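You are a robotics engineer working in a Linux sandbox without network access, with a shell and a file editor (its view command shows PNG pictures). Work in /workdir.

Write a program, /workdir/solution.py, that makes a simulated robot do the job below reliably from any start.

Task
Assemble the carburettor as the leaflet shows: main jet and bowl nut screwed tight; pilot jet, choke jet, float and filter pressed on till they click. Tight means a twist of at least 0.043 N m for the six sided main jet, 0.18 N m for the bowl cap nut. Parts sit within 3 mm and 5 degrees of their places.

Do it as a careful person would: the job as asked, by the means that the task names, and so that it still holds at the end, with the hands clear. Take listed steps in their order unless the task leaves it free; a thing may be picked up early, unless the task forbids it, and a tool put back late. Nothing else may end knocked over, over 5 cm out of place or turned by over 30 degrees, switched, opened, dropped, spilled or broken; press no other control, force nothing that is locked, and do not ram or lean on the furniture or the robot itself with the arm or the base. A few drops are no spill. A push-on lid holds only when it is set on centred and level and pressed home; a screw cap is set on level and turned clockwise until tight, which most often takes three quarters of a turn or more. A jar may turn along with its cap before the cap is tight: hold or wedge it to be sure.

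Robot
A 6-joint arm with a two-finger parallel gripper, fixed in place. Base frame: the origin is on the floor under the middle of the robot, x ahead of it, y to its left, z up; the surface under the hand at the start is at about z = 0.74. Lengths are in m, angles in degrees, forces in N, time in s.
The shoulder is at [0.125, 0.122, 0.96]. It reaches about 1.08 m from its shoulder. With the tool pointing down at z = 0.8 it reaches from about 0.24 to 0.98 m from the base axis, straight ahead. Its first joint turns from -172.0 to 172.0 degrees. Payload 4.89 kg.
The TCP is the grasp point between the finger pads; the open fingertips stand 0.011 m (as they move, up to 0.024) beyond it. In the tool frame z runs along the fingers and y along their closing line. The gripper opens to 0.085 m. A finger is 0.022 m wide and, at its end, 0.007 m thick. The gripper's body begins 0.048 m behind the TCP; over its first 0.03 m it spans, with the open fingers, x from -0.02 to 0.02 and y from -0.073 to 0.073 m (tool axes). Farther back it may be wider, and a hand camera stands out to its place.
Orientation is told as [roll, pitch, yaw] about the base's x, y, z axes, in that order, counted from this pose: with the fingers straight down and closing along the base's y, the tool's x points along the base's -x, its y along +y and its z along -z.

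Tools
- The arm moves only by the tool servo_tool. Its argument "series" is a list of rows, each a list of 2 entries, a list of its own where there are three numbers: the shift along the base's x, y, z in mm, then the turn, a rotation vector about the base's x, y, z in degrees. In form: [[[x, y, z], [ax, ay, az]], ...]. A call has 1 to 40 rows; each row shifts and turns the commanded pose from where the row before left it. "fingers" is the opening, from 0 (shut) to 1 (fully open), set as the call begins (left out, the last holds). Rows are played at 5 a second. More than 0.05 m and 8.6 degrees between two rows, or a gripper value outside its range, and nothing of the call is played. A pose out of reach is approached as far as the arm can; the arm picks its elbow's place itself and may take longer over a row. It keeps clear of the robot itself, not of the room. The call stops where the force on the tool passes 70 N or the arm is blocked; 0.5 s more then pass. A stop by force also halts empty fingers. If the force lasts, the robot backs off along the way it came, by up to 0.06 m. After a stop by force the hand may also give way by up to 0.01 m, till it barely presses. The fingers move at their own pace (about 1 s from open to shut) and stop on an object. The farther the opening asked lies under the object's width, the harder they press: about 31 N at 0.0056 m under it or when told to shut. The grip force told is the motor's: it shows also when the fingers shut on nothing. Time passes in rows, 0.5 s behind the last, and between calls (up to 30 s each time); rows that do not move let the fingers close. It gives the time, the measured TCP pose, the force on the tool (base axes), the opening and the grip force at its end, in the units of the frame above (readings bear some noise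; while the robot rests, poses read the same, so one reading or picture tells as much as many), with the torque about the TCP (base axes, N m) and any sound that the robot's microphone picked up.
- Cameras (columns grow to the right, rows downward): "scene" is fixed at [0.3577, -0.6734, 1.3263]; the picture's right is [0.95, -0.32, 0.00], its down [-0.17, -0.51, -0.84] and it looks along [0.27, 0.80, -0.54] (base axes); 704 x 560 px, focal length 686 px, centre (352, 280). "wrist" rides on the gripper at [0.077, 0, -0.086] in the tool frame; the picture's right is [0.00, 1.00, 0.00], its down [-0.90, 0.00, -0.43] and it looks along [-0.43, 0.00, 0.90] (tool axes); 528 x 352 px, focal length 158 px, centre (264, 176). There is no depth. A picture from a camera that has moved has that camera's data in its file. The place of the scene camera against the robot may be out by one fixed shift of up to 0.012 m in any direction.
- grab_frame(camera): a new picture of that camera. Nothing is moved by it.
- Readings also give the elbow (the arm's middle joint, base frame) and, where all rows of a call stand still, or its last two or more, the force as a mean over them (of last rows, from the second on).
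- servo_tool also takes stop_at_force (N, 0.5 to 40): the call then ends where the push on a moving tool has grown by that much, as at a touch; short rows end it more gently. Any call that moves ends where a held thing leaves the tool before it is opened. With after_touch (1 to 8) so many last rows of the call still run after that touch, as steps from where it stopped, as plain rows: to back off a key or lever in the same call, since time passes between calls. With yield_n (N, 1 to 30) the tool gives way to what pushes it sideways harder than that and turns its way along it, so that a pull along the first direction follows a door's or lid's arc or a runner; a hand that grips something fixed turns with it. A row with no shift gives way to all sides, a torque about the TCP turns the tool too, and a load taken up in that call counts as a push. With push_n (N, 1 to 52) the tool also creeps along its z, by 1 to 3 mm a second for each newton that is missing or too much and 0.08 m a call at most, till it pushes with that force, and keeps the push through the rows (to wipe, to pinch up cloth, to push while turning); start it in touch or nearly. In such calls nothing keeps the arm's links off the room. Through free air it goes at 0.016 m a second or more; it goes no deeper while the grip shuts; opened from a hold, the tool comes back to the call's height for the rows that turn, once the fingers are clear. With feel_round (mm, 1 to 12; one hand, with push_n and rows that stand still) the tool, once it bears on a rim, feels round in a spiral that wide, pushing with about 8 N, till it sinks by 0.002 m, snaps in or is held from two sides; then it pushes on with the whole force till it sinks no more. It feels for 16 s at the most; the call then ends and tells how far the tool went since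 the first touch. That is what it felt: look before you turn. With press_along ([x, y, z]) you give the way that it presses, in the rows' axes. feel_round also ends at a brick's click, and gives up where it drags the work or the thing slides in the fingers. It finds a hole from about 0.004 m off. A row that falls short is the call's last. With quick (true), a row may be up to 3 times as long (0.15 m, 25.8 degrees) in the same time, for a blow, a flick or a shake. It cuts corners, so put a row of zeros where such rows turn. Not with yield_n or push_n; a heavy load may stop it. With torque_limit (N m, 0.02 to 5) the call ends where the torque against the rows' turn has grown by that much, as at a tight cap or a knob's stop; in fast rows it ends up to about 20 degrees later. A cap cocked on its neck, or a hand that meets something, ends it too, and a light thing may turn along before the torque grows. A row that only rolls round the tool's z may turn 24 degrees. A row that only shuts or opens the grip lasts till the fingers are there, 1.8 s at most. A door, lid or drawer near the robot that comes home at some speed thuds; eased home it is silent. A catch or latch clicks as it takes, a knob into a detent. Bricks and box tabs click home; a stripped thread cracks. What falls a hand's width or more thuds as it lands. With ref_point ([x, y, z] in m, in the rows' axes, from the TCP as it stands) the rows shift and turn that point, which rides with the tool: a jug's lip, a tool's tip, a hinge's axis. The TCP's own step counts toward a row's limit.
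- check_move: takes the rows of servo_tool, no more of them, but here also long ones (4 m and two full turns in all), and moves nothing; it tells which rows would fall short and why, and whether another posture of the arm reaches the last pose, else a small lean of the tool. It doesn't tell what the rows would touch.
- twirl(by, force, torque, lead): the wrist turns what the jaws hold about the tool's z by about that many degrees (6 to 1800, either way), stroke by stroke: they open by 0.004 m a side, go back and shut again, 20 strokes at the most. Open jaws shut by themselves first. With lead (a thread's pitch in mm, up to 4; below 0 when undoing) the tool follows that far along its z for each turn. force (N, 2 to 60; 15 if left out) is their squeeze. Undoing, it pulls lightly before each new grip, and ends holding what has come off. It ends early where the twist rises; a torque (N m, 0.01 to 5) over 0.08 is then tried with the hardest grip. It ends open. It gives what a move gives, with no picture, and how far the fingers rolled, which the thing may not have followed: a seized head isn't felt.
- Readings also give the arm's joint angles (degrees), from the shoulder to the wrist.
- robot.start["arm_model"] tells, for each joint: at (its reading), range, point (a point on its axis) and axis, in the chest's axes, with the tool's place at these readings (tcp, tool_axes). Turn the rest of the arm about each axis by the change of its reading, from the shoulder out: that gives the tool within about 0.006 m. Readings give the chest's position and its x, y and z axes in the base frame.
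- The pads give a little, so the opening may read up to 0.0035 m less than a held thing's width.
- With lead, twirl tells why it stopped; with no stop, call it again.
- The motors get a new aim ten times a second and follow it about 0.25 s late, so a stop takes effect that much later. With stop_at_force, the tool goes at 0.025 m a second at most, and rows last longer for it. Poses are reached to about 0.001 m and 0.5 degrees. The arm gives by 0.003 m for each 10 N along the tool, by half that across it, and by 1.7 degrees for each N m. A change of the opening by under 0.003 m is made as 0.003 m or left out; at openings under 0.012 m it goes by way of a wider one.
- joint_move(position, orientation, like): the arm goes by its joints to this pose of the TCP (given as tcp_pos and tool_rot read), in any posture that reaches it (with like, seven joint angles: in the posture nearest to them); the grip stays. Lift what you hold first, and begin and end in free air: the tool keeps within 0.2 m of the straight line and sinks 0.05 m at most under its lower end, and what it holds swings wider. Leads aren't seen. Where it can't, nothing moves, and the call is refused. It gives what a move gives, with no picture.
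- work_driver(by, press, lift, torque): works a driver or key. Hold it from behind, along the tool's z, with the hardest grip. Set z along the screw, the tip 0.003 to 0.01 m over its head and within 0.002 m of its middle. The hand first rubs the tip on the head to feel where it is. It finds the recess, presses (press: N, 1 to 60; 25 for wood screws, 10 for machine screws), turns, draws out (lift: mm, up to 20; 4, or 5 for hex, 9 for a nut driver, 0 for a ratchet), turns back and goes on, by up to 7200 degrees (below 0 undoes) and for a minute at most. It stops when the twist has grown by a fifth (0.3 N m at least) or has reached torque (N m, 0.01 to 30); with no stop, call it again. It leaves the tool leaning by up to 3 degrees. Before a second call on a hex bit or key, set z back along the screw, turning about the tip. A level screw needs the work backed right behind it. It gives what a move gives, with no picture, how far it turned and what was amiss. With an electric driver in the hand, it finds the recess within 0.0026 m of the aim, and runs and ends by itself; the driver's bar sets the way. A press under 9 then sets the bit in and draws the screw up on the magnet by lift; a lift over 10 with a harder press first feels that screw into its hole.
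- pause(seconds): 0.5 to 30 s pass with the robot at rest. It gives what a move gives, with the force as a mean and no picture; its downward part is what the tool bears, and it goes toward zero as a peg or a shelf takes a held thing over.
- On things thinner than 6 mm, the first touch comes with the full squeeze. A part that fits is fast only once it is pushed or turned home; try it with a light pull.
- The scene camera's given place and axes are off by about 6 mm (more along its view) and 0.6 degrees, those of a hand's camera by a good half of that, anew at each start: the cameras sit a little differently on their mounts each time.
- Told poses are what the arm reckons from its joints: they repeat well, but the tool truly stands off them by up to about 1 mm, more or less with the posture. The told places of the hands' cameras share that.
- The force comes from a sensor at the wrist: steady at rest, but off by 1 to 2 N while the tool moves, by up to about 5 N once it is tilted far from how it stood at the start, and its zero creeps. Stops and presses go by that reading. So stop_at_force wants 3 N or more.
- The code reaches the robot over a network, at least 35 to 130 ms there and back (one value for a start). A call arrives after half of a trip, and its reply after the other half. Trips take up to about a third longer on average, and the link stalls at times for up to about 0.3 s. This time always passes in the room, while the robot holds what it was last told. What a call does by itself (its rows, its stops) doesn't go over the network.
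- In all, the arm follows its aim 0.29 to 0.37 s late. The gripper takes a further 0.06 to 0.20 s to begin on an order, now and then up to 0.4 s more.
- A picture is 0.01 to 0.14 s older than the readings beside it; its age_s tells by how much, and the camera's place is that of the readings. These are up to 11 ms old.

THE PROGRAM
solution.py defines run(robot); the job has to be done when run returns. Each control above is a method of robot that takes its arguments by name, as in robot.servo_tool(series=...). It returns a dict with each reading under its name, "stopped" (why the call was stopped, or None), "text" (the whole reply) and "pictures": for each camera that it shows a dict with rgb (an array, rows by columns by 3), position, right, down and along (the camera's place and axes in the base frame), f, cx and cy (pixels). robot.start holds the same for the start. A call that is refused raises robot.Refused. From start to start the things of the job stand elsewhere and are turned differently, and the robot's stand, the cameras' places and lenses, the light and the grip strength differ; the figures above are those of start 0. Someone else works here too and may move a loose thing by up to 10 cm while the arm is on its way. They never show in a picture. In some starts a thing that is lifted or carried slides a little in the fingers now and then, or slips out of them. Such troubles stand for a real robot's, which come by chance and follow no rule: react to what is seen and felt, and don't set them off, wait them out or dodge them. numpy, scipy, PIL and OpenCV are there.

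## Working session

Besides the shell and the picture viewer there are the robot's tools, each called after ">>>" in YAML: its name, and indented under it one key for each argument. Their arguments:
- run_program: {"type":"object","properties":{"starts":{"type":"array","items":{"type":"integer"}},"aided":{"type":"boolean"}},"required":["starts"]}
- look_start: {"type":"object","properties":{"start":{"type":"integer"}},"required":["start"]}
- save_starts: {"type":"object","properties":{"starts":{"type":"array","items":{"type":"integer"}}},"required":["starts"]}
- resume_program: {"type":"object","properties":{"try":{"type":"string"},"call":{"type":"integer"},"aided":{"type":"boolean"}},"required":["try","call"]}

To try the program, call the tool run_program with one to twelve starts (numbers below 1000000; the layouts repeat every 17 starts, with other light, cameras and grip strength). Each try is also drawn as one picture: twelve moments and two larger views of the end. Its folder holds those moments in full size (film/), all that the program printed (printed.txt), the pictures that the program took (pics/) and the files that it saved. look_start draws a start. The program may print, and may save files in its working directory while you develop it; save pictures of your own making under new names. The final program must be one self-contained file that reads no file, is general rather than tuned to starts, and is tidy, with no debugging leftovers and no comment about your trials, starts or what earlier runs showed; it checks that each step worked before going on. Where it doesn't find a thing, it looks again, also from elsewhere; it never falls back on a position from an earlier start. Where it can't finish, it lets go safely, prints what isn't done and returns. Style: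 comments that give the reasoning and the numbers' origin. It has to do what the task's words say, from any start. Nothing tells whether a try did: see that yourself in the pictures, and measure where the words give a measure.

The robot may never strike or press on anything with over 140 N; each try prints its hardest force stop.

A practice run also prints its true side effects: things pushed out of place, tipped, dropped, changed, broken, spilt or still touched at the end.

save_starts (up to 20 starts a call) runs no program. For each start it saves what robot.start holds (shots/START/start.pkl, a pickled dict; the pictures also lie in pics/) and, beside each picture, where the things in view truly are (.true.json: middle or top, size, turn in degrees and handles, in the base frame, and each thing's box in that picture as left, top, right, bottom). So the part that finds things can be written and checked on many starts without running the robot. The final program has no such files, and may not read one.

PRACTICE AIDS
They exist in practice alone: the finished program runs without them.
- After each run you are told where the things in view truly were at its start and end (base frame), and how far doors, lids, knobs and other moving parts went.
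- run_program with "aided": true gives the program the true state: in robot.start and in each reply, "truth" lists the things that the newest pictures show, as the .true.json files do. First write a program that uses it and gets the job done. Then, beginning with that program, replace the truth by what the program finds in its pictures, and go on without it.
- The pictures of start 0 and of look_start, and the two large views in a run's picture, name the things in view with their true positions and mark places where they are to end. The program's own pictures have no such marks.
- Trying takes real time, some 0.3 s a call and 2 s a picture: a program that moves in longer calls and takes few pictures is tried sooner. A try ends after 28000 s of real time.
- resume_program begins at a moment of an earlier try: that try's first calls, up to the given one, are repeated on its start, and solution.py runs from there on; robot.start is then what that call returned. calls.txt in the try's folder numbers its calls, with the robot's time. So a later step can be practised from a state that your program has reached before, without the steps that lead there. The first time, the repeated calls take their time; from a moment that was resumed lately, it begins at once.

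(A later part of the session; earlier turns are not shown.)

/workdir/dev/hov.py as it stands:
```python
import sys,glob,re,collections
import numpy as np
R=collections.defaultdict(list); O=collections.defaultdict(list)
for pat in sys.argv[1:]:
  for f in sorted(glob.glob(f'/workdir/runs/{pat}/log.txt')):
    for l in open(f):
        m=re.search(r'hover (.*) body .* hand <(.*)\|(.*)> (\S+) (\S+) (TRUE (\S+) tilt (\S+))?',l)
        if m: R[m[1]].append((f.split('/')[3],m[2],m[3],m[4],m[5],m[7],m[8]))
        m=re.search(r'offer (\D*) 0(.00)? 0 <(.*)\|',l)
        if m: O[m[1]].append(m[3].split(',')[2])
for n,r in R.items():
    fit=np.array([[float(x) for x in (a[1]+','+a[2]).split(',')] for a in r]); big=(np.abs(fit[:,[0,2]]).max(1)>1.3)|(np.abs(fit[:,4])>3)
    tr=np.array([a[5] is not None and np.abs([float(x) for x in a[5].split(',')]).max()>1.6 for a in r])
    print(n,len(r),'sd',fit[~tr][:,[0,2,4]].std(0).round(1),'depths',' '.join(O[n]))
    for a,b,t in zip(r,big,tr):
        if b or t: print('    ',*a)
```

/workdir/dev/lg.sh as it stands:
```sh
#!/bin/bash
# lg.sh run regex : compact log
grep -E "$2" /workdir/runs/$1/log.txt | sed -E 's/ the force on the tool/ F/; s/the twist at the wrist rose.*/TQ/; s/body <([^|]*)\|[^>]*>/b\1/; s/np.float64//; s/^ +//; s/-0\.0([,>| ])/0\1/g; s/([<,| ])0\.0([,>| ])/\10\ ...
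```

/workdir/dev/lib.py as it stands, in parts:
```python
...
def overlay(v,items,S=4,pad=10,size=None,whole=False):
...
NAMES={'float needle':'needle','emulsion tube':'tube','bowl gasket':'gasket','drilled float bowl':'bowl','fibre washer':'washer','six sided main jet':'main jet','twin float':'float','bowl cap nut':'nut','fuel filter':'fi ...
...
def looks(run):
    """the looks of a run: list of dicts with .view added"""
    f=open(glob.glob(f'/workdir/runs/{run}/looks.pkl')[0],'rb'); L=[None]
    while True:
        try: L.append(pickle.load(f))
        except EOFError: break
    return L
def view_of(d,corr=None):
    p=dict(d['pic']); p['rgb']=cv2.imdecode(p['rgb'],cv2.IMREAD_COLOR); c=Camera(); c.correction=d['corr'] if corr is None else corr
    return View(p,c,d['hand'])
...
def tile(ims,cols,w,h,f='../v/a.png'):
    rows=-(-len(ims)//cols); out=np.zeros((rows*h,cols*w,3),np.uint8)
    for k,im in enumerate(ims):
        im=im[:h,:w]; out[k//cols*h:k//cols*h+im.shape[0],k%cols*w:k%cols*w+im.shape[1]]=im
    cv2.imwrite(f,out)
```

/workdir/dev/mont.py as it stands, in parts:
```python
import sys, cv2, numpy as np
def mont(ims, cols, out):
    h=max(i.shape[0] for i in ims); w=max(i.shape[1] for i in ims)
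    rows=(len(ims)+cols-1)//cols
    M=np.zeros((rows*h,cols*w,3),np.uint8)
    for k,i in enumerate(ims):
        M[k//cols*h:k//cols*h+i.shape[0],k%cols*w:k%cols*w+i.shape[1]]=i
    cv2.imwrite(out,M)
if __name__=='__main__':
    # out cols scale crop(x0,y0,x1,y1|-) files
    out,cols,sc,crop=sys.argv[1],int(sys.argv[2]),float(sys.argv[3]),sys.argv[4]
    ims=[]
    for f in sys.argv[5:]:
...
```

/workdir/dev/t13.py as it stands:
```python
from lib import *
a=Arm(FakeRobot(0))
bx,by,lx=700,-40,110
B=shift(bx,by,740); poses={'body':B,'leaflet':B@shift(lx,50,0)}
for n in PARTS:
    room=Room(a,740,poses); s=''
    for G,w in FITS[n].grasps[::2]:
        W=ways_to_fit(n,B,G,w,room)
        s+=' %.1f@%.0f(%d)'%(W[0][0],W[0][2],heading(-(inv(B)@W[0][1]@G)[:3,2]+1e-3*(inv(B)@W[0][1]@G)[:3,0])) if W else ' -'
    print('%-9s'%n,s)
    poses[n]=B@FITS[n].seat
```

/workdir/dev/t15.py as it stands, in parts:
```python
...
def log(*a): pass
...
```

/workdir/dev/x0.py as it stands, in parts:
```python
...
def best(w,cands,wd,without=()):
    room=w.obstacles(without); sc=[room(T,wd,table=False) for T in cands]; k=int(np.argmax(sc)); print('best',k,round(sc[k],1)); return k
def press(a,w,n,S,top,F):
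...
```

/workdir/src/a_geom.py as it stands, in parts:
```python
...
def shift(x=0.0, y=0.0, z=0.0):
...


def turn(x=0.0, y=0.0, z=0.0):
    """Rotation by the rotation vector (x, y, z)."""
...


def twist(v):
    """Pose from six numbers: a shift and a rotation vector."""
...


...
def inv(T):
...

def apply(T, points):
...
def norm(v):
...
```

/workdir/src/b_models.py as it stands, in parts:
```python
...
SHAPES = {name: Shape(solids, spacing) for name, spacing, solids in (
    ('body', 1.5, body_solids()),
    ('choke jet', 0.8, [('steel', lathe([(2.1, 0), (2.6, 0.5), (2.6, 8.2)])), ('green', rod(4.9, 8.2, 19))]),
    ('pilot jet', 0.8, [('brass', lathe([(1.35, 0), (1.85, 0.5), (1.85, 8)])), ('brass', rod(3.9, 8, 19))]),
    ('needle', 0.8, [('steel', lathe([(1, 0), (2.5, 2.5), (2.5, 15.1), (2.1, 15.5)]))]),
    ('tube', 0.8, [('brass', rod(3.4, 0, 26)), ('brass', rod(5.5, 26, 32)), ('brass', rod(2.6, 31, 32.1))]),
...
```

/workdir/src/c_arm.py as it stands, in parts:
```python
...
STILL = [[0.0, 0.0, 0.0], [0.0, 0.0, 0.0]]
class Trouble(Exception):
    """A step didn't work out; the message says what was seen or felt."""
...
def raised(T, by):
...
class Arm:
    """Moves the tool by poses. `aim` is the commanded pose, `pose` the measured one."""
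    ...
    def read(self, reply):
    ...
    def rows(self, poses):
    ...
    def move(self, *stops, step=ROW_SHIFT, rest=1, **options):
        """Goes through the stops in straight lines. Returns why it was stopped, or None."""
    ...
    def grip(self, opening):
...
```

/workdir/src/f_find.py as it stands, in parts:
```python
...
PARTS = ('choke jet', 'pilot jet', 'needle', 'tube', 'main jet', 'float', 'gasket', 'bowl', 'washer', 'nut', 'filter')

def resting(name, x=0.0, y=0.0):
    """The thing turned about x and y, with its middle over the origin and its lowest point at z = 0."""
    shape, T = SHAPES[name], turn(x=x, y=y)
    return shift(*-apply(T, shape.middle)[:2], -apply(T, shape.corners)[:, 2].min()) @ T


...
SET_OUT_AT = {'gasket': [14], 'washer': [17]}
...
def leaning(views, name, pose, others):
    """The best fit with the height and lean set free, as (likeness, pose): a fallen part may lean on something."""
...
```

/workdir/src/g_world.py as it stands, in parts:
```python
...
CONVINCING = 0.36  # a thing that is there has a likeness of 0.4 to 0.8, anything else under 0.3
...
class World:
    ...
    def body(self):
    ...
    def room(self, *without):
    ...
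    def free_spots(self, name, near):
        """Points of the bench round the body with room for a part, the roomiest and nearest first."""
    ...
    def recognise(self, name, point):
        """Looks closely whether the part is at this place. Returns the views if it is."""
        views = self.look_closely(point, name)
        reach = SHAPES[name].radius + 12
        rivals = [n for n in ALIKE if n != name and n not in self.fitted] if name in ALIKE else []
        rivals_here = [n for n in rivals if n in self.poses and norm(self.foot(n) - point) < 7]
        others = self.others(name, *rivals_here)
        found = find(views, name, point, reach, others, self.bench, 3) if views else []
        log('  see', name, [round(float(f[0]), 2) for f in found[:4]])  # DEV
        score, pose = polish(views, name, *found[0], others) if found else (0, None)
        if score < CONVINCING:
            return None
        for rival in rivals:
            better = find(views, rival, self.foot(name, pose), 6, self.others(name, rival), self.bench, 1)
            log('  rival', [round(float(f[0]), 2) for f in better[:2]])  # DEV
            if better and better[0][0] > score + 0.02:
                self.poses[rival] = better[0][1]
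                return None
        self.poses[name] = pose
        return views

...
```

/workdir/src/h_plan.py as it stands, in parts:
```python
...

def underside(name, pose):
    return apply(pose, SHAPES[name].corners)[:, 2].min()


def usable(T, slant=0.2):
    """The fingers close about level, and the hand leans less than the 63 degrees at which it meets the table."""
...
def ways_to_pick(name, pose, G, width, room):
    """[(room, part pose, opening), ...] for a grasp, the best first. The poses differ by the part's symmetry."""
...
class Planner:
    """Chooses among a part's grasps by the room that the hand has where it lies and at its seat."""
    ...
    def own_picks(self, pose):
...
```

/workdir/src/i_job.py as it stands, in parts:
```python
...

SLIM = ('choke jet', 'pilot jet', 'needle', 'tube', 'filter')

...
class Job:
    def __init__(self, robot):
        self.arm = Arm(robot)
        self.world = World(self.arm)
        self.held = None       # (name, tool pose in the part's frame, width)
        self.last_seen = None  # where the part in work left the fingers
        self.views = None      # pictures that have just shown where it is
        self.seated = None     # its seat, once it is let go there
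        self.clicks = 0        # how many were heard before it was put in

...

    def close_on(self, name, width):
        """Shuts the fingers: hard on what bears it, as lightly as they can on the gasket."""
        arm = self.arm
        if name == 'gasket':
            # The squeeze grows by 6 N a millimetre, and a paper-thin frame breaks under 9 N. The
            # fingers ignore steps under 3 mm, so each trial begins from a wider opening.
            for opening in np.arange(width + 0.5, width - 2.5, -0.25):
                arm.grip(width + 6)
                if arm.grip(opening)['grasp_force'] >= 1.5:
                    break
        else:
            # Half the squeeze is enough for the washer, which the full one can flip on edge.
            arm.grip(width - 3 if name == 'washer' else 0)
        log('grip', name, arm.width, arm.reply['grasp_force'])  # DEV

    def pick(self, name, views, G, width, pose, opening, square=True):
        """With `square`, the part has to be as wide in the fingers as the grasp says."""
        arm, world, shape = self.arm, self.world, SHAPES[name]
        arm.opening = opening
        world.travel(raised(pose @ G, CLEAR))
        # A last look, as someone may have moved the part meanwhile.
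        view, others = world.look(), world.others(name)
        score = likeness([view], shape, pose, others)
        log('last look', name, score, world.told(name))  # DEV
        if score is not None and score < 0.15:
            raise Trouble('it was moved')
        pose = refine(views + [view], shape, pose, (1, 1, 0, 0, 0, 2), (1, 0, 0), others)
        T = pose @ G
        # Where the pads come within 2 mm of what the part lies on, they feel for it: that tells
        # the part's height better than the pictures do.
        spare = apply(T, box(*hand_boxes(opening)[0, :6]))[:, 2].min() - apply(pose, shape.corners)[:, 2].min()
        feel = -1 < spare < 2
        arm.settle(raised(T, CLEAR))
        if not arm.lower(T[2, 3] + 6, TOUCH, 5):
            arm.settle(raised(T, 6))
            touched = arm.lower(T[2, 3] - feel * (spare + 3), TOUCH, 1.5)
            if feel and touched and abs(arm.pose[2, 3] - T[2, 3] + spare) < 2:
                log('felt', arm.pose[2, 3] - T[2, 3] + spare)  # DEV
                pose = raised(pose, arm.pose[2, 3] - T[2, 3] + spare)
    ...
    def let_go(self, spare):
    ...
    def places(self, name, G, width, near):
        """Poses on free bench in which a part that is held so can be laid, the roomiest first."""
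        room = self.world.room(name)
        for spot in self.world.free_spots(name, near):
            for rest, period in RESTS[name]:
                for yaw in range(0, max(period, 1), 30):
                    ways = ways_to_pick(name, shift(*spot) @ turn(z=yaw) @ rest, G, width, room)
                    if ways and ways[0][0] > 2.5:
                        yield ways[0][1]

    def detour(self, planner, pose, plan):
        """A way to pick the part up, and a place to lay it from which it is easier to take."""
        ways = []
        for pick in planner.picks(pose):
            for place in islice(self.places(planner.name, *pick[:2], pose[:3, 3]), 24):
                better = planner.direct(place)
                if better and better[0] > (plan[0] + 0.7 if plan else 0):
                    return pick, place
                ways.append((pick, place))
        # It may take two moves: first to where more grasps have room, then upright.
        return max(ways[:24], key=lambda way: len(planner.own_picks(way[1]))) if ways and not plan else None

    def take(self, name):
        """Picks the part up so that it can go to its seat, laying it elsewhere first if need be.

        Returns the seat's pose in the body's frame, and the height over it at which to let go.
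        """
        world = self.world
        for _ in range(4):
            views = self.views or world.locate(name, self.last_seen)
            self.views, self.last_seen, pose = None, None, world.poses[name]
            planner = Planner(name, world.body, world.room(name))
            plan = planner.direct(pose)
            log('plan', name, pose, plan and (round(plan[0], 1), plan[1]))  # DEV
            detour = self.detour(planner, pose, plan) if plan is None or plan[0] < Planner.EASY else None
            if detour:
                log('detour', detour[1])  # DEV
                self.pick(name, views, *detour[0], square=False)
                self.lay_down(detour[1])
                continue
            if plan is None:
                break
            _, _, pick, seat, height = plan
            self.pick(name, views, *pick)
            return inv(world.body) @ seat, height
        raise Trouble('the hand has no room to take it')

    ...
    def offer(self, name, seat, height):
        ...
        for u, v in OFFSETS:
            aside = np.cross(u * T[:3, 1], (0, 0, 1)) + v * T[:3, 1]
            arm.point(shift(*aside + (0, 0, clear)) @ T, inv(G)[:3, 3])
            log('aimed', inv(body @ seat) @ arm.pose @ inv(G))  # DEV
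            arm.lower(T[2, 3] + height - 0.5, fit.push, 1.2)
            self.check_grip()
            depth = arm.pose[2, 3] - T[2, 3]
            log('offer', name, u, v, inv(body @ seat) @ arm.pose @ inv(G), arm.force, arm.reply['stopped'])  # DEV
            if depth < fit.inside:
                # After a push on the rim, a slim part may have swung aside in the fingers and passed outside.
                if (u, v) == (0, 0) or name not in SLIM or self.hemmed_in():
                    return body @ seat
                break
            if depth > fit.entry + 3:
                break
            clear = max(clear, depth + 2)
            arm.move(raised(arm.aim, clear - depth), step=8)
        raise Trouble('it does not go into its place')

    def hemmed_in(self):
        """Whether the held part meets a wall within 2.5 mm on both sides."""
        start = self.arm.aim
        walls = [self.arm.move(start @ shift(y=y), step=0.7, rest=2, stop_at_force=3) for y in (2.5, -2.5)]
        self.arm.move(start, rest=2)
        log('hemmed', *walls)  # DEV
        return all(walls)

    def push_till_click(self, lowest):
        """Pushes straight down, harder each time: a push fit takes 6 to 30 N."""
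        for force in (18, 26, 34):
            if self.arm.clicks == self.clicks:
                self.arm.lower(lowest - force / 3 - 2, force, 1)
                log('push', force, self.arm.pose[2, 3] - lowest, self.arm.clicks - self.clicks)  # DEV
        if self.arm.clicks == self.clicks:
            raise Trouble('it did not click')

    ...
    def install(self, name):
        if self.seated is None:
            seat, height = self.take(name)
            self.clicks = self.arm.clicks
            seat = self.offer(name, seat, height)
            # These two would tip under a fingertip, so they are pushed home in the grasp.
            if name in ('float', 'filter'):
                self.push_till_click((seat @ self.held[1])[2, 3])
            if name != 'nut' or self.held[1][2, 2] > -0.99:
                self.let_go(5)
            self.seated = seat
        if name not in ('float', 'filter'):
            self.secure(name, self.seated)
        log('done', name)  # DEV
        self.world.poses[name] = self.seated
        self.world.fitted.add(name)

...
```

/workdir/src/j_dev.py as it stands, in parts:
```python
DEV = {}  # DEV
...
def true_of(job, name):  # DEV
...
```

```bash
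cd /workdir && cat > dev/sub.py <<'EOF'
def sub(f, a, b, n=1):
    f='/workdir/src/'+f; s=open(f).read(); assert s.count(a)>=1, (f,a); assert n!=1 or s.count(a)==1,(f,a,s.count(a)); open(f,'w').write(s.replace(a,b))
def cut(f, a, b, new):
    """replaces from the start of a up to (not including) b"""
    f='/workdir/src/'+f; s=open(f).read(); assert s.count(a)==1,(f,a,s.count(a)); i=s.index(a); j=s.index(b,i+1) if b else len(s); open(f,'w').write(s[:i]+new+s[j:])
EOF
python3 - <<'EOF'
exec(open('/workdir/dev/sub.py').read())
sub('g_world.py','''        if score < CONVINCING:
            return None
        for rival in rivals:''','''        for _, start in found[:3] if score < 0.7 else ():
            free_score, free = leaning(views, name, start, others)
            askew = max(norm(free[:3, 2] - start[:3, 2]) / 0.12, abs(underside(name, free) - underside(name, start)) / 2)
            if askew > 1 and free_score > score + 0.06:
                log('  leaning', score, free_score, free)  # DEV
                score, pose = free_score, free
        if score < CONVINCING:
            return None
        for rival in rivals:''')
sub('h_plan.py','''def underside(name, pose):
    return apply(pose, SHAPES[name].corners)[:, 2].min()


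''','')
sub('f_find.py','''def resting(name''','''def underside(name, pose):
    return apply(pose, SHAPES[name].corners)[:, 2].min()


def resting(name''')
sub('f_find.py','''    shape, T = SHAPES[name], turn(x=x, y=y)
    return shift(*-apply(T, shape.middle)[:2], -apply(T, shape.corners)[:, 2].min()) @ T''','''    T = turn(x=x, y=y)
    return shift(*-apply(T, SHAPES[name].middle)[:2], -underside(name, T)) @ T''')
cut('i_job.py','    def close_on(','    def pick(','''    def close_on(self, name, width):
        """Shuts the fingers: hard on what bears it, step by step on the two thin parts."""
        arm = self.arm
        if name not in LIGHT_GRIPS:
            arm.grip(0)
        else:
            # The squeeze grows by 6 N a millimetre. The fingers ignore steps under 3 mm,
            # so each trial begins from a wider opening.
            first, step, force = LIGHT_GRIPS[name]
            for opening in np.arange(width + first, width - 5, -step):
                arm.grip(width + 6)
                if arm.grip(opening)['grasp_force'] >= force:
                    break
        log('grip', name, arm.width, arm.reply['grasp_force'])  # DEV

''')
sub('i_job.py','''SLIM = (''','''# First opening beyond the part's width, step (mm) and the squeeze that is enough (N): the gasket is
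# a frail frame, and a hard squeeze flips the washer on edge.
LIGHT_GRIPS = {'gasket': (0.5, 0.25, 1.5), 'washer': (-1.5, 0.7, 6)}

SLIM = (''')
sub('i_job.py',"apply(pose, shape.corners)[:, 2].min()","underside(name, pose)")
cut('i_job.py','''            if depth < fit.inside:''','    def push_till_click','''            # After a push on the rim, a slim part may have swung aside in the fingers and passed outside.
            if depth < fit.inside and ((u, v) == (0, 0) or name not in SLIM):
                return body @ seat
            # A part that has slid down in the fingers seems to stand too high, though it's in its seat.
            if name in SLIM + ('main jet', 'float') and depth < fit.entry + 3:
                if self.hemmed_in(body[:3, 0] if name == 'float' else T[:3, 1]):
                    return body @ seat
            if not fit.inside < depth < fit.entry + 3:
                break
            clear = max(clear, depth + 3)
            arm.move(raised(arm.aim, clear - depth), step=8)
        raise Trouble('it does not go into its place')

    def hemmed_in(self, way):
        """Whether the held part, lifted off what it stands on, meets a wall within 2.5 mm on both sides."""
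        start = self.arm.aim
        lifted = raised(start, 1)
        self.arm.move(lifted)
        walled = all(self.arm.move(shift(*side * way) @ lifted, step=0.7, rest=2, stop_at_force=3) for side in (2.5, -2.5))
        self.arm.move(lifted, *[start] * walled, rest=2)
        log('hemmed', walled)  # DEV
        return walled

''')
sub('i_job.py','''            if name != 'nut' or self.held[1][2, 2] > -0.99:
                self.let_go(5)
''','''            # An upright hand stays round the nut, but lets it settle level on its thread.
            if name == 'nut' and self.held[1][2, 2] < -0.99:
                self.arm.grip(self.held[2] + 5)
            else:
                self.let_go(5)
''')
sub('i_job.py','''        room = self.world.room(name)
        for spot in self.world.free_spots(name, near):''','''        room = self.world.room(name)
        # The thin parts are best laid back on their ribs.
        if name in self.homes:
            yield from (way[1] for way in ways_to_pick(name, self.homes[name], G, width, room)[:1] if way[0] > 1)
        for spot in self.world.free_spots(name, near):''')
sub('i_job.py','''        self.clicks = 0        #''','''        self.homes = {}        # where the thin parts were set out
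        self.clicks = 0        #''')
sub('i_job.py','''            planner = Planner(name''','''            if name in SET_OUT_AT and underside(name, pose) > world.table + SET_OUT_AT[name][0] - 2:
                self.homes.setdefault(name, pose)
            planner = Planner(name''')
sub('i_job.py','''key=lambda way: len(planner.own_picks(way[1]))) if ways and not plan else None''','''key=lambda way: way[1][2, 2] + 0.1 * len(planner.own_picks(way[1]))) if ways and not plan else None''')
EOF
cat > dev/drop.py <<'EOF'
import random
_servo, _carry = Arm.servo, Job.carry
DROPPED = set()
def carry(job, goal):
    name = job.held[0]
    if name not in DROPPED and name in DROP and norm((goal - job.world.body)[:2, 3]) < 75:
        DROPPED.add(name); DEV['drop'] = name
    try: return _carry(job, goal)
    finally: DEV.pop('drop', None)
def servo(arm, rows, **o):
    if 'drop' in DEV and len(rows) > 4:
        name = DEV.pop('drop'); k = max(1, int(len(rows) * random.uniform(*SPAN)))
        _servo(arm, rows[:k], **o); arm.opening = min(arm.width + 14, 85); r = _servo(arm, [STILL] * 3)
        job = DEV['job']; at = arm.pose @ inv(job.held[1]); t = true_of(job, name)
        log('DROP', name, inv(job.world.body) @ at, '->', t and apply(inv(job.world.body), np.array(t['centre']) * 1000), t and t['tilt'])
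        r['stopped'] = 'the held thing left the tool'; return r
    return _servo(arm, rows, **o)
Arm.servo, Job.carry = servo, carry
DROP, SPAN = PARTS, (0.05, 0.75)
EOF
grep -n "table=False\|table=True" src/*.py; ./build.sh src/[a-j]_*.py dev/drop.py; cd dev; sed -i 's/,table=False//' t13.py t15.py; cat t15.py | head -30
```

```text
# offline: planning on the saved stock
from lib import *
def log(*a): pass
for i in map(int,sys.argv[1:]):
    j=Job(FakeRobot(i)); w=j.world; w.poses,w.bench=pickle.load(open(f'/workdir/dev/stock{i}.pkl','rb')); w.table=w.body[2,3]
    s='%2d'%i; t=time.time()
    for name in PARTS:
        pose=w.poses[name]; pl=Planner(name,w.body,w.room(name)); plan=pl.direct(pose)
        s+=' %s:%s'%(name[:3],'%.1f/%d'%plan[:2] if plan else '-')
        if plan is None or plan[0]<Planner.EASY:
            det=next(((pick,place) for pick in pl.picks(pose) for place in j.places(name,*pick[:2],w.foot(name)) if (pl.direct(place) or [-9])[0]>(plan[0]+.7 if plan else -9)),None)
            s+='>%.1f'%pl.direct(det[1])[0] if det else '>NONE(%d)'%len(pl.picks(pose))
        w.poses[name]=w.body@FITS[name].seat
    print(s,'%.0fs'%(time.time()-t),flush=True)
```

```bash
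cd /workdir/dev && (python3 t15.py 0 1 2 3 4 5 6 7 8 & python3 t15.py 9 10 11 12 13 14 15 16; wait) 2>&1 | sort -n
```

```text
 0 cho:->3.7 pil:3.8/5 nee:2.4/0 tub:4.5/0 mai:3.1/0 flo:4.1/0 gas:3.6/0 bow:4.3/0 was:2.5/0 nut:4.5/0 fil:->4.4 55s
 1 cho:->3.6 pil:->3.1 nee:2.3/0 tub:4.5/0 mai:2.5/0 flo:->4.2 gas:3.6/0 bow:4.3/0 was:2.5/0 nut:4.5/0 fil:4.3/1 40s
 2 cho:3.4/0 pil:4.1/0 nee:2.3/0 tub:4.5/0 mai:3.1/0 flo:4.1/0 gas:3.6/0 bow:4.4/0 was:2.5/0 nut:4.4/0 fil:->4.4 18s
 3 cho:2.5/9 pil:4.1/1 nee:2.4/0 tub:4.5/0 mai:->3.1 flo:4.0/0 gas:3.6/0 bow:4.5/0 was:2.5/0 nut:4.4/0 fil:->4.4 24s
 4 cho:3.6/0 pil:3.7/4 nee:2.3/0 tub:4.5/0 mai:3.1/0 flo:4.4/0 gas:3.6/0 bow:4.5/0 was:2.0/0 nut:4.4/0 fil:4.4/0 5s
 5 cho:3.3/0 pil:4.1/0 nee:2.4/0 tub:4.5/0 mai:->3.1 flo:4.5/0 gas:3.6/0 bow:4.4/0 was:2.5/0 nut:4.5/0 fil:4.5/1 8s
 6 cho:3.7/0 pil:->4.1 nee:2.3/0 tub:4.5/0 mai:3.0/0 flo:4.4/0 gas:3.6/0 bow:4.5/0 was:2.5/0 nut:4.5/0 fil:->4.4 20s
 7 cho:2.0/9 pil:1.9/9 nee:1.8/0 tub:4.5/0 mai:->3.1 flo:4.0/0 gas:3.6/0 bow:4.3/0 was:2.5/0 nut:4.4/0 fil:->4.4 50s
 8 cho:3.8/1 pil:4.2/0 nee:2.4/0 tub:4.5/0 mai:->3.1 flo:4.5/1 gas:3.6/0 bow:4.4/0 was:2.5/0 nut:4.5/0 fil:->4.4 33s
 9 cho:3.7/0 pil:4.2/0 nee:2.4/0 tub:4.5/0 mai:3.1/0 flo:->4.3 gas:3.6/0 bow:4.4/0 was:2.5/0 nut:4.4/0 fil:4.1/0 7s
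10 cho:->3.8 pil:->3.6 nee:2.3/0 tub:4.5/0 mai:3.1/0 flo:4.3/0 gas:3.6/0 bow:4.4/0 was:2.5/0 nut:4.5/0 fil:4.4/5 48s
11 cho:3.6/0 pil:4.5/0 nee:2.4/0 tub:4.5/0 mai:3.0/0 flo:4.3/0 gas:3.6/0 bow:4.5/0 was:2.5/0 nut:4.4/0 fil:4.2/0 6s
12 cho:2.5/9 pil:4.2/0 nee:2.3/0 tub:4.4/0 mai:3.1/0 flo:4.3/0 gas:3.7/0 bow:4.4/0 was:2.5/0 nut:4.5/0 fil:4.4/0 8s
13 cho:3.6/0 pil:4.1/0 nee:2.3/0 tub:4.5/0 mai:->3.1 flo:4.5/0 gas:3.6/0 bow:4.5/0 was:2.5/0 nut:4.4/0 fil:->4.3 46s
14 cho:3.4/5 pil:3.0/9 nee:->NONE(0) tub:4.5/0 mai:3.1/0 flo:4.2/0 gas:3.6/0 bow:4.4/0 was:2.5/0 nut:4.4/0 fil:->4.3 20s
15 cho:3.8/1 pil:4.3/3 nee:2.4/0 tub:4.5/0 mai:->2.4 flo:4.1/0 gas:3.6/0 bow:4.3/0 was:2.5/0 nut:4.4/0 fil:3.1/8 19s
16 cho:3.7/0 pil:->4.5 nee:2.4/0 tub:4.5/0 mai:2.7/5 flo:->4.2 gas:3.6/0 bow:4.2/0 was:2.5/0 nut:4.4/0 fil:4.1/0 36s
```

>>> run_program:
  starts: [19,21,23,24]
  aided: true

```text
start 19: the program ran to its end; ended at 378 s after 171 calls; force stops 0; side effects: none; picture: runs/036_start19/film.png
truly, at the start (base frame, m): emulsion tube middle [0.799, 0.244, 0.756], turned 70.0 degrees; bowl gasket middle [0.736, -0.092, 0.755], turned -104.0 degrees; drilled float bowl middle [0.572, -0.117, 0.756], turned -155.0 degrees; fibre washer middle [0.677, 0.214, 0.758], turned -99.0 degrees; pilot jet middle [0.855, 0.047, 0.744], turned 98.0 degrees; choke jet middle [0.662, 0.147, 0.745], turned -87.0 degrees; six sided main jet middle [0.658, -0.031, 0.744], turned -72.0 degrees; twin float middle [0.772, 0.373, 0.749], turned 65.0 degrees; bowl cap nut middle [0.646, 0.102, 0.751], turned 28.0 degrees; fuel filter middle [0.834, -0.054, 0.751], turned 135.0 degrees
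truly, at the end (base frame, m): emulsion tube middle [0.799, 0.244, 0.756], turned 70.0 degrees; bowl gasket middle [0.736, -0.092, 0.755], turned -104.0 degrees; drilled float bowl middle [0.572, -0.117, 0.756], turned -155.0 degrees; fibre washer middle [0.677, 0.214, 0.758], turned -99.0 degrees; pilot jet middle [0.855, 0.047, 0.744], turned 98.0 degrees; choke jet middle [0.732, 0.049, 0.838], turned 90.0 degrees; six sided main jet middle [0.658, -0.031, 0.744], turned -72.0 degrees; twin float middle [0.772, 0.373, 0.749], turned 65.0 degrees; bowl cap nut middle [0.646, 0.102, 0.751], turned 28.0 degrees; fuel filter middle [0.834, -0.054, 0.751], turned 135.0 degrees; ribbed board middle [0.736, -0.092, 0.747], turned -104.0 degrees; jet block middle [0.659, 0.262, 0.748], turned -99.0 degrees; carburettor leaflet middle [1.021, 0.082, 0.873], turned -76.0 degrees; peg block middle [0.79, -0.21, 0.748], turned -90.0 degrees; ten amp fuse middle [0.703, -0.34, 0.759], turned -90.0 degrees; fifteen amp fuse middle [0.757, -0.34, 0.759], turned -90.0 degrees
choke jet: it slipped out of the fingers
choke jet: it did not click
choke jet: it did not click
choke jet: it did not click
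choke jet: it did not click
choke jet: it did not click
choke jet: it did not click
Not fitted: choke jet, pilot jet, needle, tube, main jet, float, gasket, bowl, washer, nut, filter

start 21: the program ran to its end; ended at 252 s after 152 calls; force stops 0; side effects: choke jet on the floor; picture: runs/036_start21/film.png
truly, at the start (base frame, m): float needle middle [0.463, 0.003, 0.748], turned 76.0 degrees; emulsion tube middle [0.471, 0.149, 0.756], turned -100.0 degrees; bowl gasket middle [0.557, -0.122, 0.755], turned -62.0 degrees; drilled float bowl middle [0.664, -0.09, 0.756], turned 77.0 degrees; fibre washer middle [0.642, 0.173, 0.758], turned -91.0 degrees; pilot jet middle [0.755, 0.311, 0.744], turned -99.0 degrees; choke jet middle [0.555, 0.1, 0.745], turned 41.0 degrees; six sided main jet middle [0.603, 0.319, 0.744], turned -116.0 degrees; twin float middle [0.717, 0.211, 0.749], turned -35.0 degrees; bowl cap nut middle [0.834, -0.171, 0.751], turned 145.0 degrees; fuel filter middle [0.523, -0.191, 0.751], turned 0.0 degrees; jet block middle [0.618, 0.219, 0.748], turned -91.0 degrees; carburettor leaflet middle [0.922, 0.114, 0.873], turned -92.0 degrees; ribbed board middle [0.557, -0.122, 0.747], turned -62.0 degrees
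truly, at the end (base frame, m): float needle middle [0.463, 0.003, 0.748], turned 76.0 degrees; emulsion tube middle [0.471, 0.149, 0.756], turned -100.0 degrees; bowl gasket middle [0.557, -0.122, 0.755], turned -62.0 degrees; drilled float bowl middle [0.664, -0.09, 0.756], turned 77.0 degrees; fibre washer middle [0.642, 0.173, 0.758], turned -91.0 degrees; pilot jet middle [0.755, 0.311, 0.744], turned -99.0 degrees; six sided main jet middle [0.603, 0.319, 0.744], turned -116.0 degrees; twin float middle [0.717, 0.211, 0.749], turned -35.0 degrees; bowl cap nut middle [0.834, -0.171, 0.751], turned 145.0 degrees; fuel filter middle [0.523, -0.191, 0.751], turned 0.0 degrees; jet block middle [0.618, 0.219, 0.748], turned -91.0 degrees; carburettor leaflet middle [0.922, 0.114, 0.873], turned -92.0 degrees
choke jet: it slipped out of the fingers
choke jet: the hand met something on its way
choke jet: it was not found on the bench
Not fitted: choke jet, pilot jet, needle, tube, main jet, float, gasket, bowl, washer, nut, filter

start 23: the program ran to its end; ended at 39 s after 19 calls; force stops 0; side effects: none; picture: runs/036_start23/film.png
truly, at the start (base frame, m): emulsion tube middle [0.603, 0.069, 0.756], turned -5.0 degrees; bowl gasket middle [0.659, -0.329, 0.755], turned -99.0 degrees; drilled float bowl middle [0.598, -0.136, 0.756], turned -129.0 degrees; fibre washer middle [0.746, 0.048, 0.758], turned -93.0 degrees; pilot jet middle [0.844, -0.181, 0.744], turned -98.0 degrees; choke jet middle [0.695, -0.045, 0.745], turned -145.0 degrees; six sided main jet middle [0.68, -0.006, 0.744], turned -102.0 degrees; twin float middle [0.841, 0.01, 0.749], turned -139.0 degrees; bowl cap nut middle [0.6, -0.405, 0.751], turned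 -43.0 degrees; fuel filter middle [0.82, -0.504, 0.751], turned 171.0 degrees; ribbed board middle [0.659, -0.329, 0.747], turned -99.0 degrees
truly, at the end (base frame, m): emulsion tube middle [0.603, 0.069, 0.756], turned -5.0 degrees; bowl gasket middle [0.659, -0.329, 0.755], turned -99.0 degrees; drilled float bowl middle [0.598, -0.136, 0.756], turned -129.0 degrees; fibre washer middle [0.746, 0.048, 0.758], turned -93.0 degrees; pilot jet middle [0.844, -0.181, 0.744], turned -98.0 degrees; choke jet middle [0.695, -0.045, 0.745], turned -145.0 degrees; six sided main jet middle [0.68, -0.006, 0.744], turned -102.0 degrees; twin float middle [0.841, 0.01, 0.749], turned -139.0 degrees; bowl cap nut middle [0.6, -0.405, 0.751], turned -43.0 degrees; fuel filter middle [0.82, -0.504, 0.751], turned 171.0 degrees; jet block middle [0.723, 0.094, 0.748], turned -93.0 degrees; ribbed board middle [0.659, -0.329, 0.747], turned -99.0 degrees; carburettor leaflet middle [1.016, -0.159, 0.873], turned -87.0 degrees
the hand met something on its way
Not fitted: choke jet, pilot jet, needle, tube, main jet, float, gasket, bowl, washer, nut, filter

start 24: the program ran to its end; ended at 759 s after 249 calls; force stops 0; side effects: none; picture: runs/036_start24/film.png
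truly, at the start (base frame, m): emulsion tube middle [0.612, 0.034, 0.756], turned -22.0 degrees; bowl gasket middle [0.621, -0.232, 0.755], turned -109.0 degrees; drilled float bowl middle [0.764, -0.23, 0.756], turned 2.0 degrees; fibre washer middle [0.764, 0.066, 0.758], turned -64.0 degrees; pilot jet middle [0.82, 0.042, 0.744], turned 71.0 degrees; choke jet middle [0.601, -0.012, 0.745], turned -141.0 degrees; six sided main jet middle [0.841, 0.004, 0.744], turned 115.0 degrees; twin float middle [0.637, -0.136, 0.749], turned 45.0 degrees; bowl cap nut middle [0.59, -0.364, 0.751], turned -26.0 degrees; fuel filter middle [0.832, -0.099, 0.751], turned 141.0 degrees; ribbed board middle [0.621, -0.232, 0.747], turned -109.0 degrees; jet block middle [0.722, 0.096, 0.748], turned -64.0 degrees
truly, at the end (base frame, m): float needle middle [0.806, -0.11, 0.743], turned 21.0 degrees; emulsion tube middle [0.612, 0.034, 0.756], turned -22.0 degrees; bowl gasket middle [0.621, -0.232, 0.755], turned -109.0 degrees; drilled float bowl middle [0.764, -0.23, 0.756], turned 2.0 degrees; fibre washer middle [0.863, -0.142, 0.741], turned -157.0 degrees; pilot jet middle [0.729, -0.077, 0.835], turned -115.0 degrees; choke jet middle [0.729, -0.103, 0.835], turned 71.0 degrees; six sided main jet middle [0.841, 0.004, 0.744], turned 115.0 degrees; twin float middle [0.637, -0.136, 0.749], turned 45.0 degrees; bowl cap nut middle [0.59, -0.364, 0.751], turned -26.0 degrees; fuel filter middle [0.828, -0.104, 0.751], turned -129.0 degrees; carburettor leaflet middle [0.983, -0.014, 0.873], turned -91.0 degrees; ribbed board middle [0.621, -0.232, 0.747], turned -109.0 degrees; peg block middle [0.79, -0.36, 0.748], turned -90.0 degrees; jet block middle [0.722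, 0.096, 0.748], turned -64.0 degrees; fifteen amp fuse middle [0.757, -0.49, 0.759], turned -90.0 degrees
choke jet: it slipped out of the fingers
pilot jet: it slipped out of the fingers
needle: it slipped out of the fingers
needle: the hand has no room to take it
needle: the hand has no room to take it
needle: the hand has no room to take it
needle: the hand has no room to take it
needle: the hand has no room to take it
needle: the hand has no room to take it
Not fitted: needle, tube, main jet, float, gasket, bowl, washer, nut, filter
```

```bash
cd /workdir; for s in 19 21 23; do echo == $s; dev/lg.sh 036_start$s 'DROP|TROUBLE|LAG|offer|feel|hover|plan|laid|grip|hemmed|push' 140 | head -16; done; echo == 24;  dev/lg.sh 036_start24 'DROP|TROUBLE|LAG|plan|laid|detour|gone' 140 | head -30; tail -4 runs/036_start23/calls.txt
```

```text
== 19
82 p17 plan choke jet <662.6,138.0,745.6|-67.8,-70.2,-67.8> ((3.4), 0)
100 p18 grip choke jet 10.10 34.10
107 p20 DROP choke jet <-57.0,34.5,139.3|-38.4,-36.0,-74.9> -> -102.4,-36.2,8.3 0
107 p20 TROUBLE choke jet it slipped out of the fingers
123 p24 plan choke jet <636.1,27.3,753.9|125.7,-12.9,117.8> None
154 p25 grip choke jet 10.10 33.70
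167 p26 laid choke jet 8.06
178 p28 plan choke jet <606.5,18.4,767.3|174.0,-3.5,0.7> None
210 p29 grip choke jet 10.10 33.70
218 p30 laid choke jet 7.75
229 p32 plan choke jet <598.5,26.9,752.7|116.5,-22.0,115.7> ((3.4), 5)
244 p33 grip choke jet 10.10 33.30
252 p35 hover choke jet b0.7,0,0.1 hand <1.0,0,1.2|0,0.4,0> 0.10 0.13 TRUE 2.4,0,2.3 tilt 91
258 p35 offer choke jet 0.00 0 <0,0.2,5.9|-0.5,1.4,-0.4> 1.7,-1.1,6.6 None
263 p35 hemmed True
277 p35 feel choke jet -0.97  F
== 21
86 p17 plan choke jet <562.9,105.1,745.3|31.1,-86.0,31.1> ((3.5), 0)
103 p18 grip choke jet 9.90 33.70
108 p20 DROP choke jet <-80.4,40.2,109.9|32.9,-80.1,18.0> -> -766.8,335.9,-731.4 63
108 p20 TROUBLE choke jet it slipped out of the fingers
173 p42 LAG <-2.7,-1.9,-0.1|-0.2,0,0.3> 0.4,0.5,0 the arm fell short
173 p42 TROUBLE choke jet the hand met something on its way
248 p70 TROUBLE choke jet it was not found on the bench
== 23
37 p8 LAG <0.6,-2.8,-1.1|0,0,0.1> 0.2,-0.1,0.2 the arm fell short
== 24
79 p17 plan choke jet <595.0,-19.2,745.3|-103.1,-39.1,-103.1> ((1.5), 9)
103 p20 DROP choke jet <-84.5,26.2,82.5|62.6,34.7,164.7> -> -75.1,27.7,4.6 90
103 p20 TROUBLE choke jet it slipped out of the fingers
121 p24 plan choke jet <676.7,-54.3,745.3|61.4,-74.0,61.4> ((0.3), 7)
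121 p24 detour <639.6,-30.7,745.3|0,-90.0,0>
166 p26 laid choke jet -0.52
176 p28 plan choke jet <640.2,-30.0,745.3|2.2,-90.0,2.2> ((3.7), 0)
234 p33 plan pilot jet <824.8,49.0,744.3|52.0,-78.7,52.0> ((0.8), 9)
234 p33 detour <817.9,174.4,744.3|23.5,-87.8,23.5>
277 p35 laid pilot jet -0.16
288 p37 plan pilot jet <819.0,173.2,744.3|23.0,-87.9,23.0> ((3.6), 0)
311 p40 DROP pilot jet <31.0,154.0,80.9|5.5,-55.4,51.6> -> 21.0,95.5,3.6 90
311 p40 TROUBLE pilot jet it slipped out of the fingers
331 p44 plan pilot jet <774.2,12.9,744.3|58.4,-75.6,58.4> None
331 p44 detour <638.3,-26.0,744.3|23.5,-87.8,23.5>
375 p46 laid pilot jet -0.26
386 p48 plan pilot jet <639.9,-26.3,744.3|21.1,-88.2,21.1> ((4.3), 0)
468 p53 plan needle <803.5,-143.1,740.4|0,0.0,-0.1> ((1.8), 0)
496 p56 DROP needle <35.7,-27.3,112.0|-0.2,-0.3,-7.2> -> None None
496 p56 TROUBLE needle it slipped out of the fingers
527 p60 plan needle <846.3,-119.6,740.4|0,0.0,0.1> None
527 p60 TROUBLE needle the hand has no room to take it
569 p62 plan needle <846.4,-119.7,742.8|3.3,-6.6,2.1> None
569 p62 TROUBLE needle the hand has no room to take it
610 p64 plan needle <846.6,-119.9,740.4|0,0,0.1> None
610 p64 TROUBLE needle the hand has no room to take it
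651 p66 plan needle <846.4,-120.3,740.4|0,0.0,0.4> None
651 p66 TROUBLE needle the hand has no room to take it
693 p68 plan needle <844.9,-120.6,740.4|0,0,0.4> None
693 p68 TROUBLE needle the hand has no room to take it
16 33.3 s grab_frame
17 35.4 s servo_tool
18 37.1 s servo_tool
19 39.0 s servo_tool
```

View /workdir/runs/036_start23/film.png

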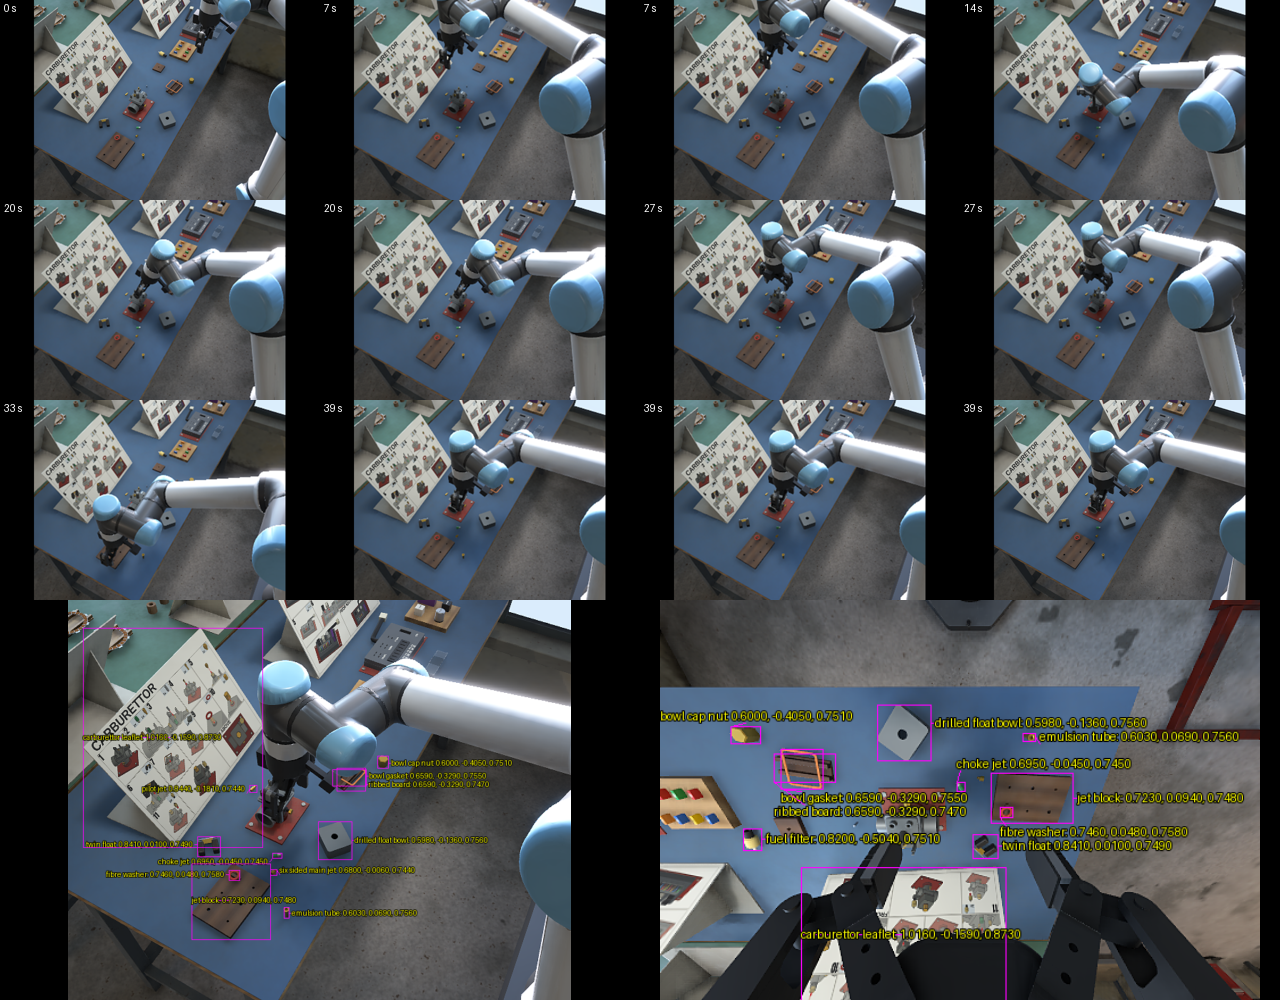

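```bash
cd /workdir/dev && cat > sh.py <<'EOF'
# sh.py RUN part p1 p2 ... : crops round the part's believed/true place with overlay of the plan pose
exec(open('lib.py').read())
import re
run,n=sys.argv[1:3]; L=looks(run); ims=[]
plans={int(m[1]):twist([float(x) for x in (m[2]+','+m[3]).split(',')]) for m in re.finditer(r'p(\d+) plan '+n+r' <(.*)\|(.*?)>',open(f'/workdir/runs/{run}/log.txt').read())}
for k in map(int,sys.argv[3:]):
    d=L[k]; v=view_of(d); P=plans[min(plans,key=lambda j:abs(j-k-.4))]
    tr=d['truth']; t=[t for t in (tr['things'] if isinstance(tr,dict) else tr or []) if NAMES.get(t['name'],t['name'])==n]
    print(k,t and (t[0]['centre'],t[0]['tilt'],t[0]['yaw']),apply(P,SHAPES[n].middle).round(1),P[:3,2].round(2))
    ims.append(overlay(v,[(SHAPES[n],P)],size=300,pad=22))
tile(ims,4,300,300)
EOF
python3 sh.py 036_start19 'choke jet' 23 24 27 28 31 32 33; ./lg.sh 036_start19 'see|lean' | head
```

```text
23 ([0.648, 0.024, 0.749], 0, -109.0) [645.4  25.5 753.3] [ 0.98 -0.19 -0.07]
24 ([0.648, 0.024, 0.749], 0, -109.0) [645.4  25.5 753.3] [ 0.98 -0.19 -0.07]
27 ([0.606, 0.017, 0.749], 0, 110.0) [606.6  17.4 757.9] [ 0.01 -0.1  -0.99]
28 ([0.606, 0.017, 0.749], 0, 110.0) [606.6  17.4 757.9] [ 0.01 -0.1  -0.99]
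31 ([0.61, 0.022, 0.749], 0, 98.0) [607.4  23.5 752.6] [ 0.93 -0.36 -0.01]
32 ([0.61, 0.022, 0.749], 0, 98.0) [607.4  23.5 752.6] [ 0.93 -0.36 -0.01]
33 ([0.61, 0.022, 0.749], 0, 98.0) [607.4  23.5 752.6] [ 0.93 -0.36 -0.01]
82 p17   see choke jet [0.56, 0.42, 0.31, 0.26]
123 p24   see choke jet [0.29, 0.28, 0.22, 0.21]
123 p24   leaning 0.29 0.38 <636.1,27.3,753.9|125.7,-12.9,117.8>
178 p28   see choke jet [0.26, 0.26, 0.21, 0.16]
178 p28   leaning 0.26 0.38 <606.5,18.4,767.3|174.0,-3.5,0.7>
229 p32   see choke jet [0.29, 0.24, 0.21, 0.19]
229 p32   leaning 0.29 0.38 <598.5,26.9,752.7|116.5,-22.0,115.7>
```

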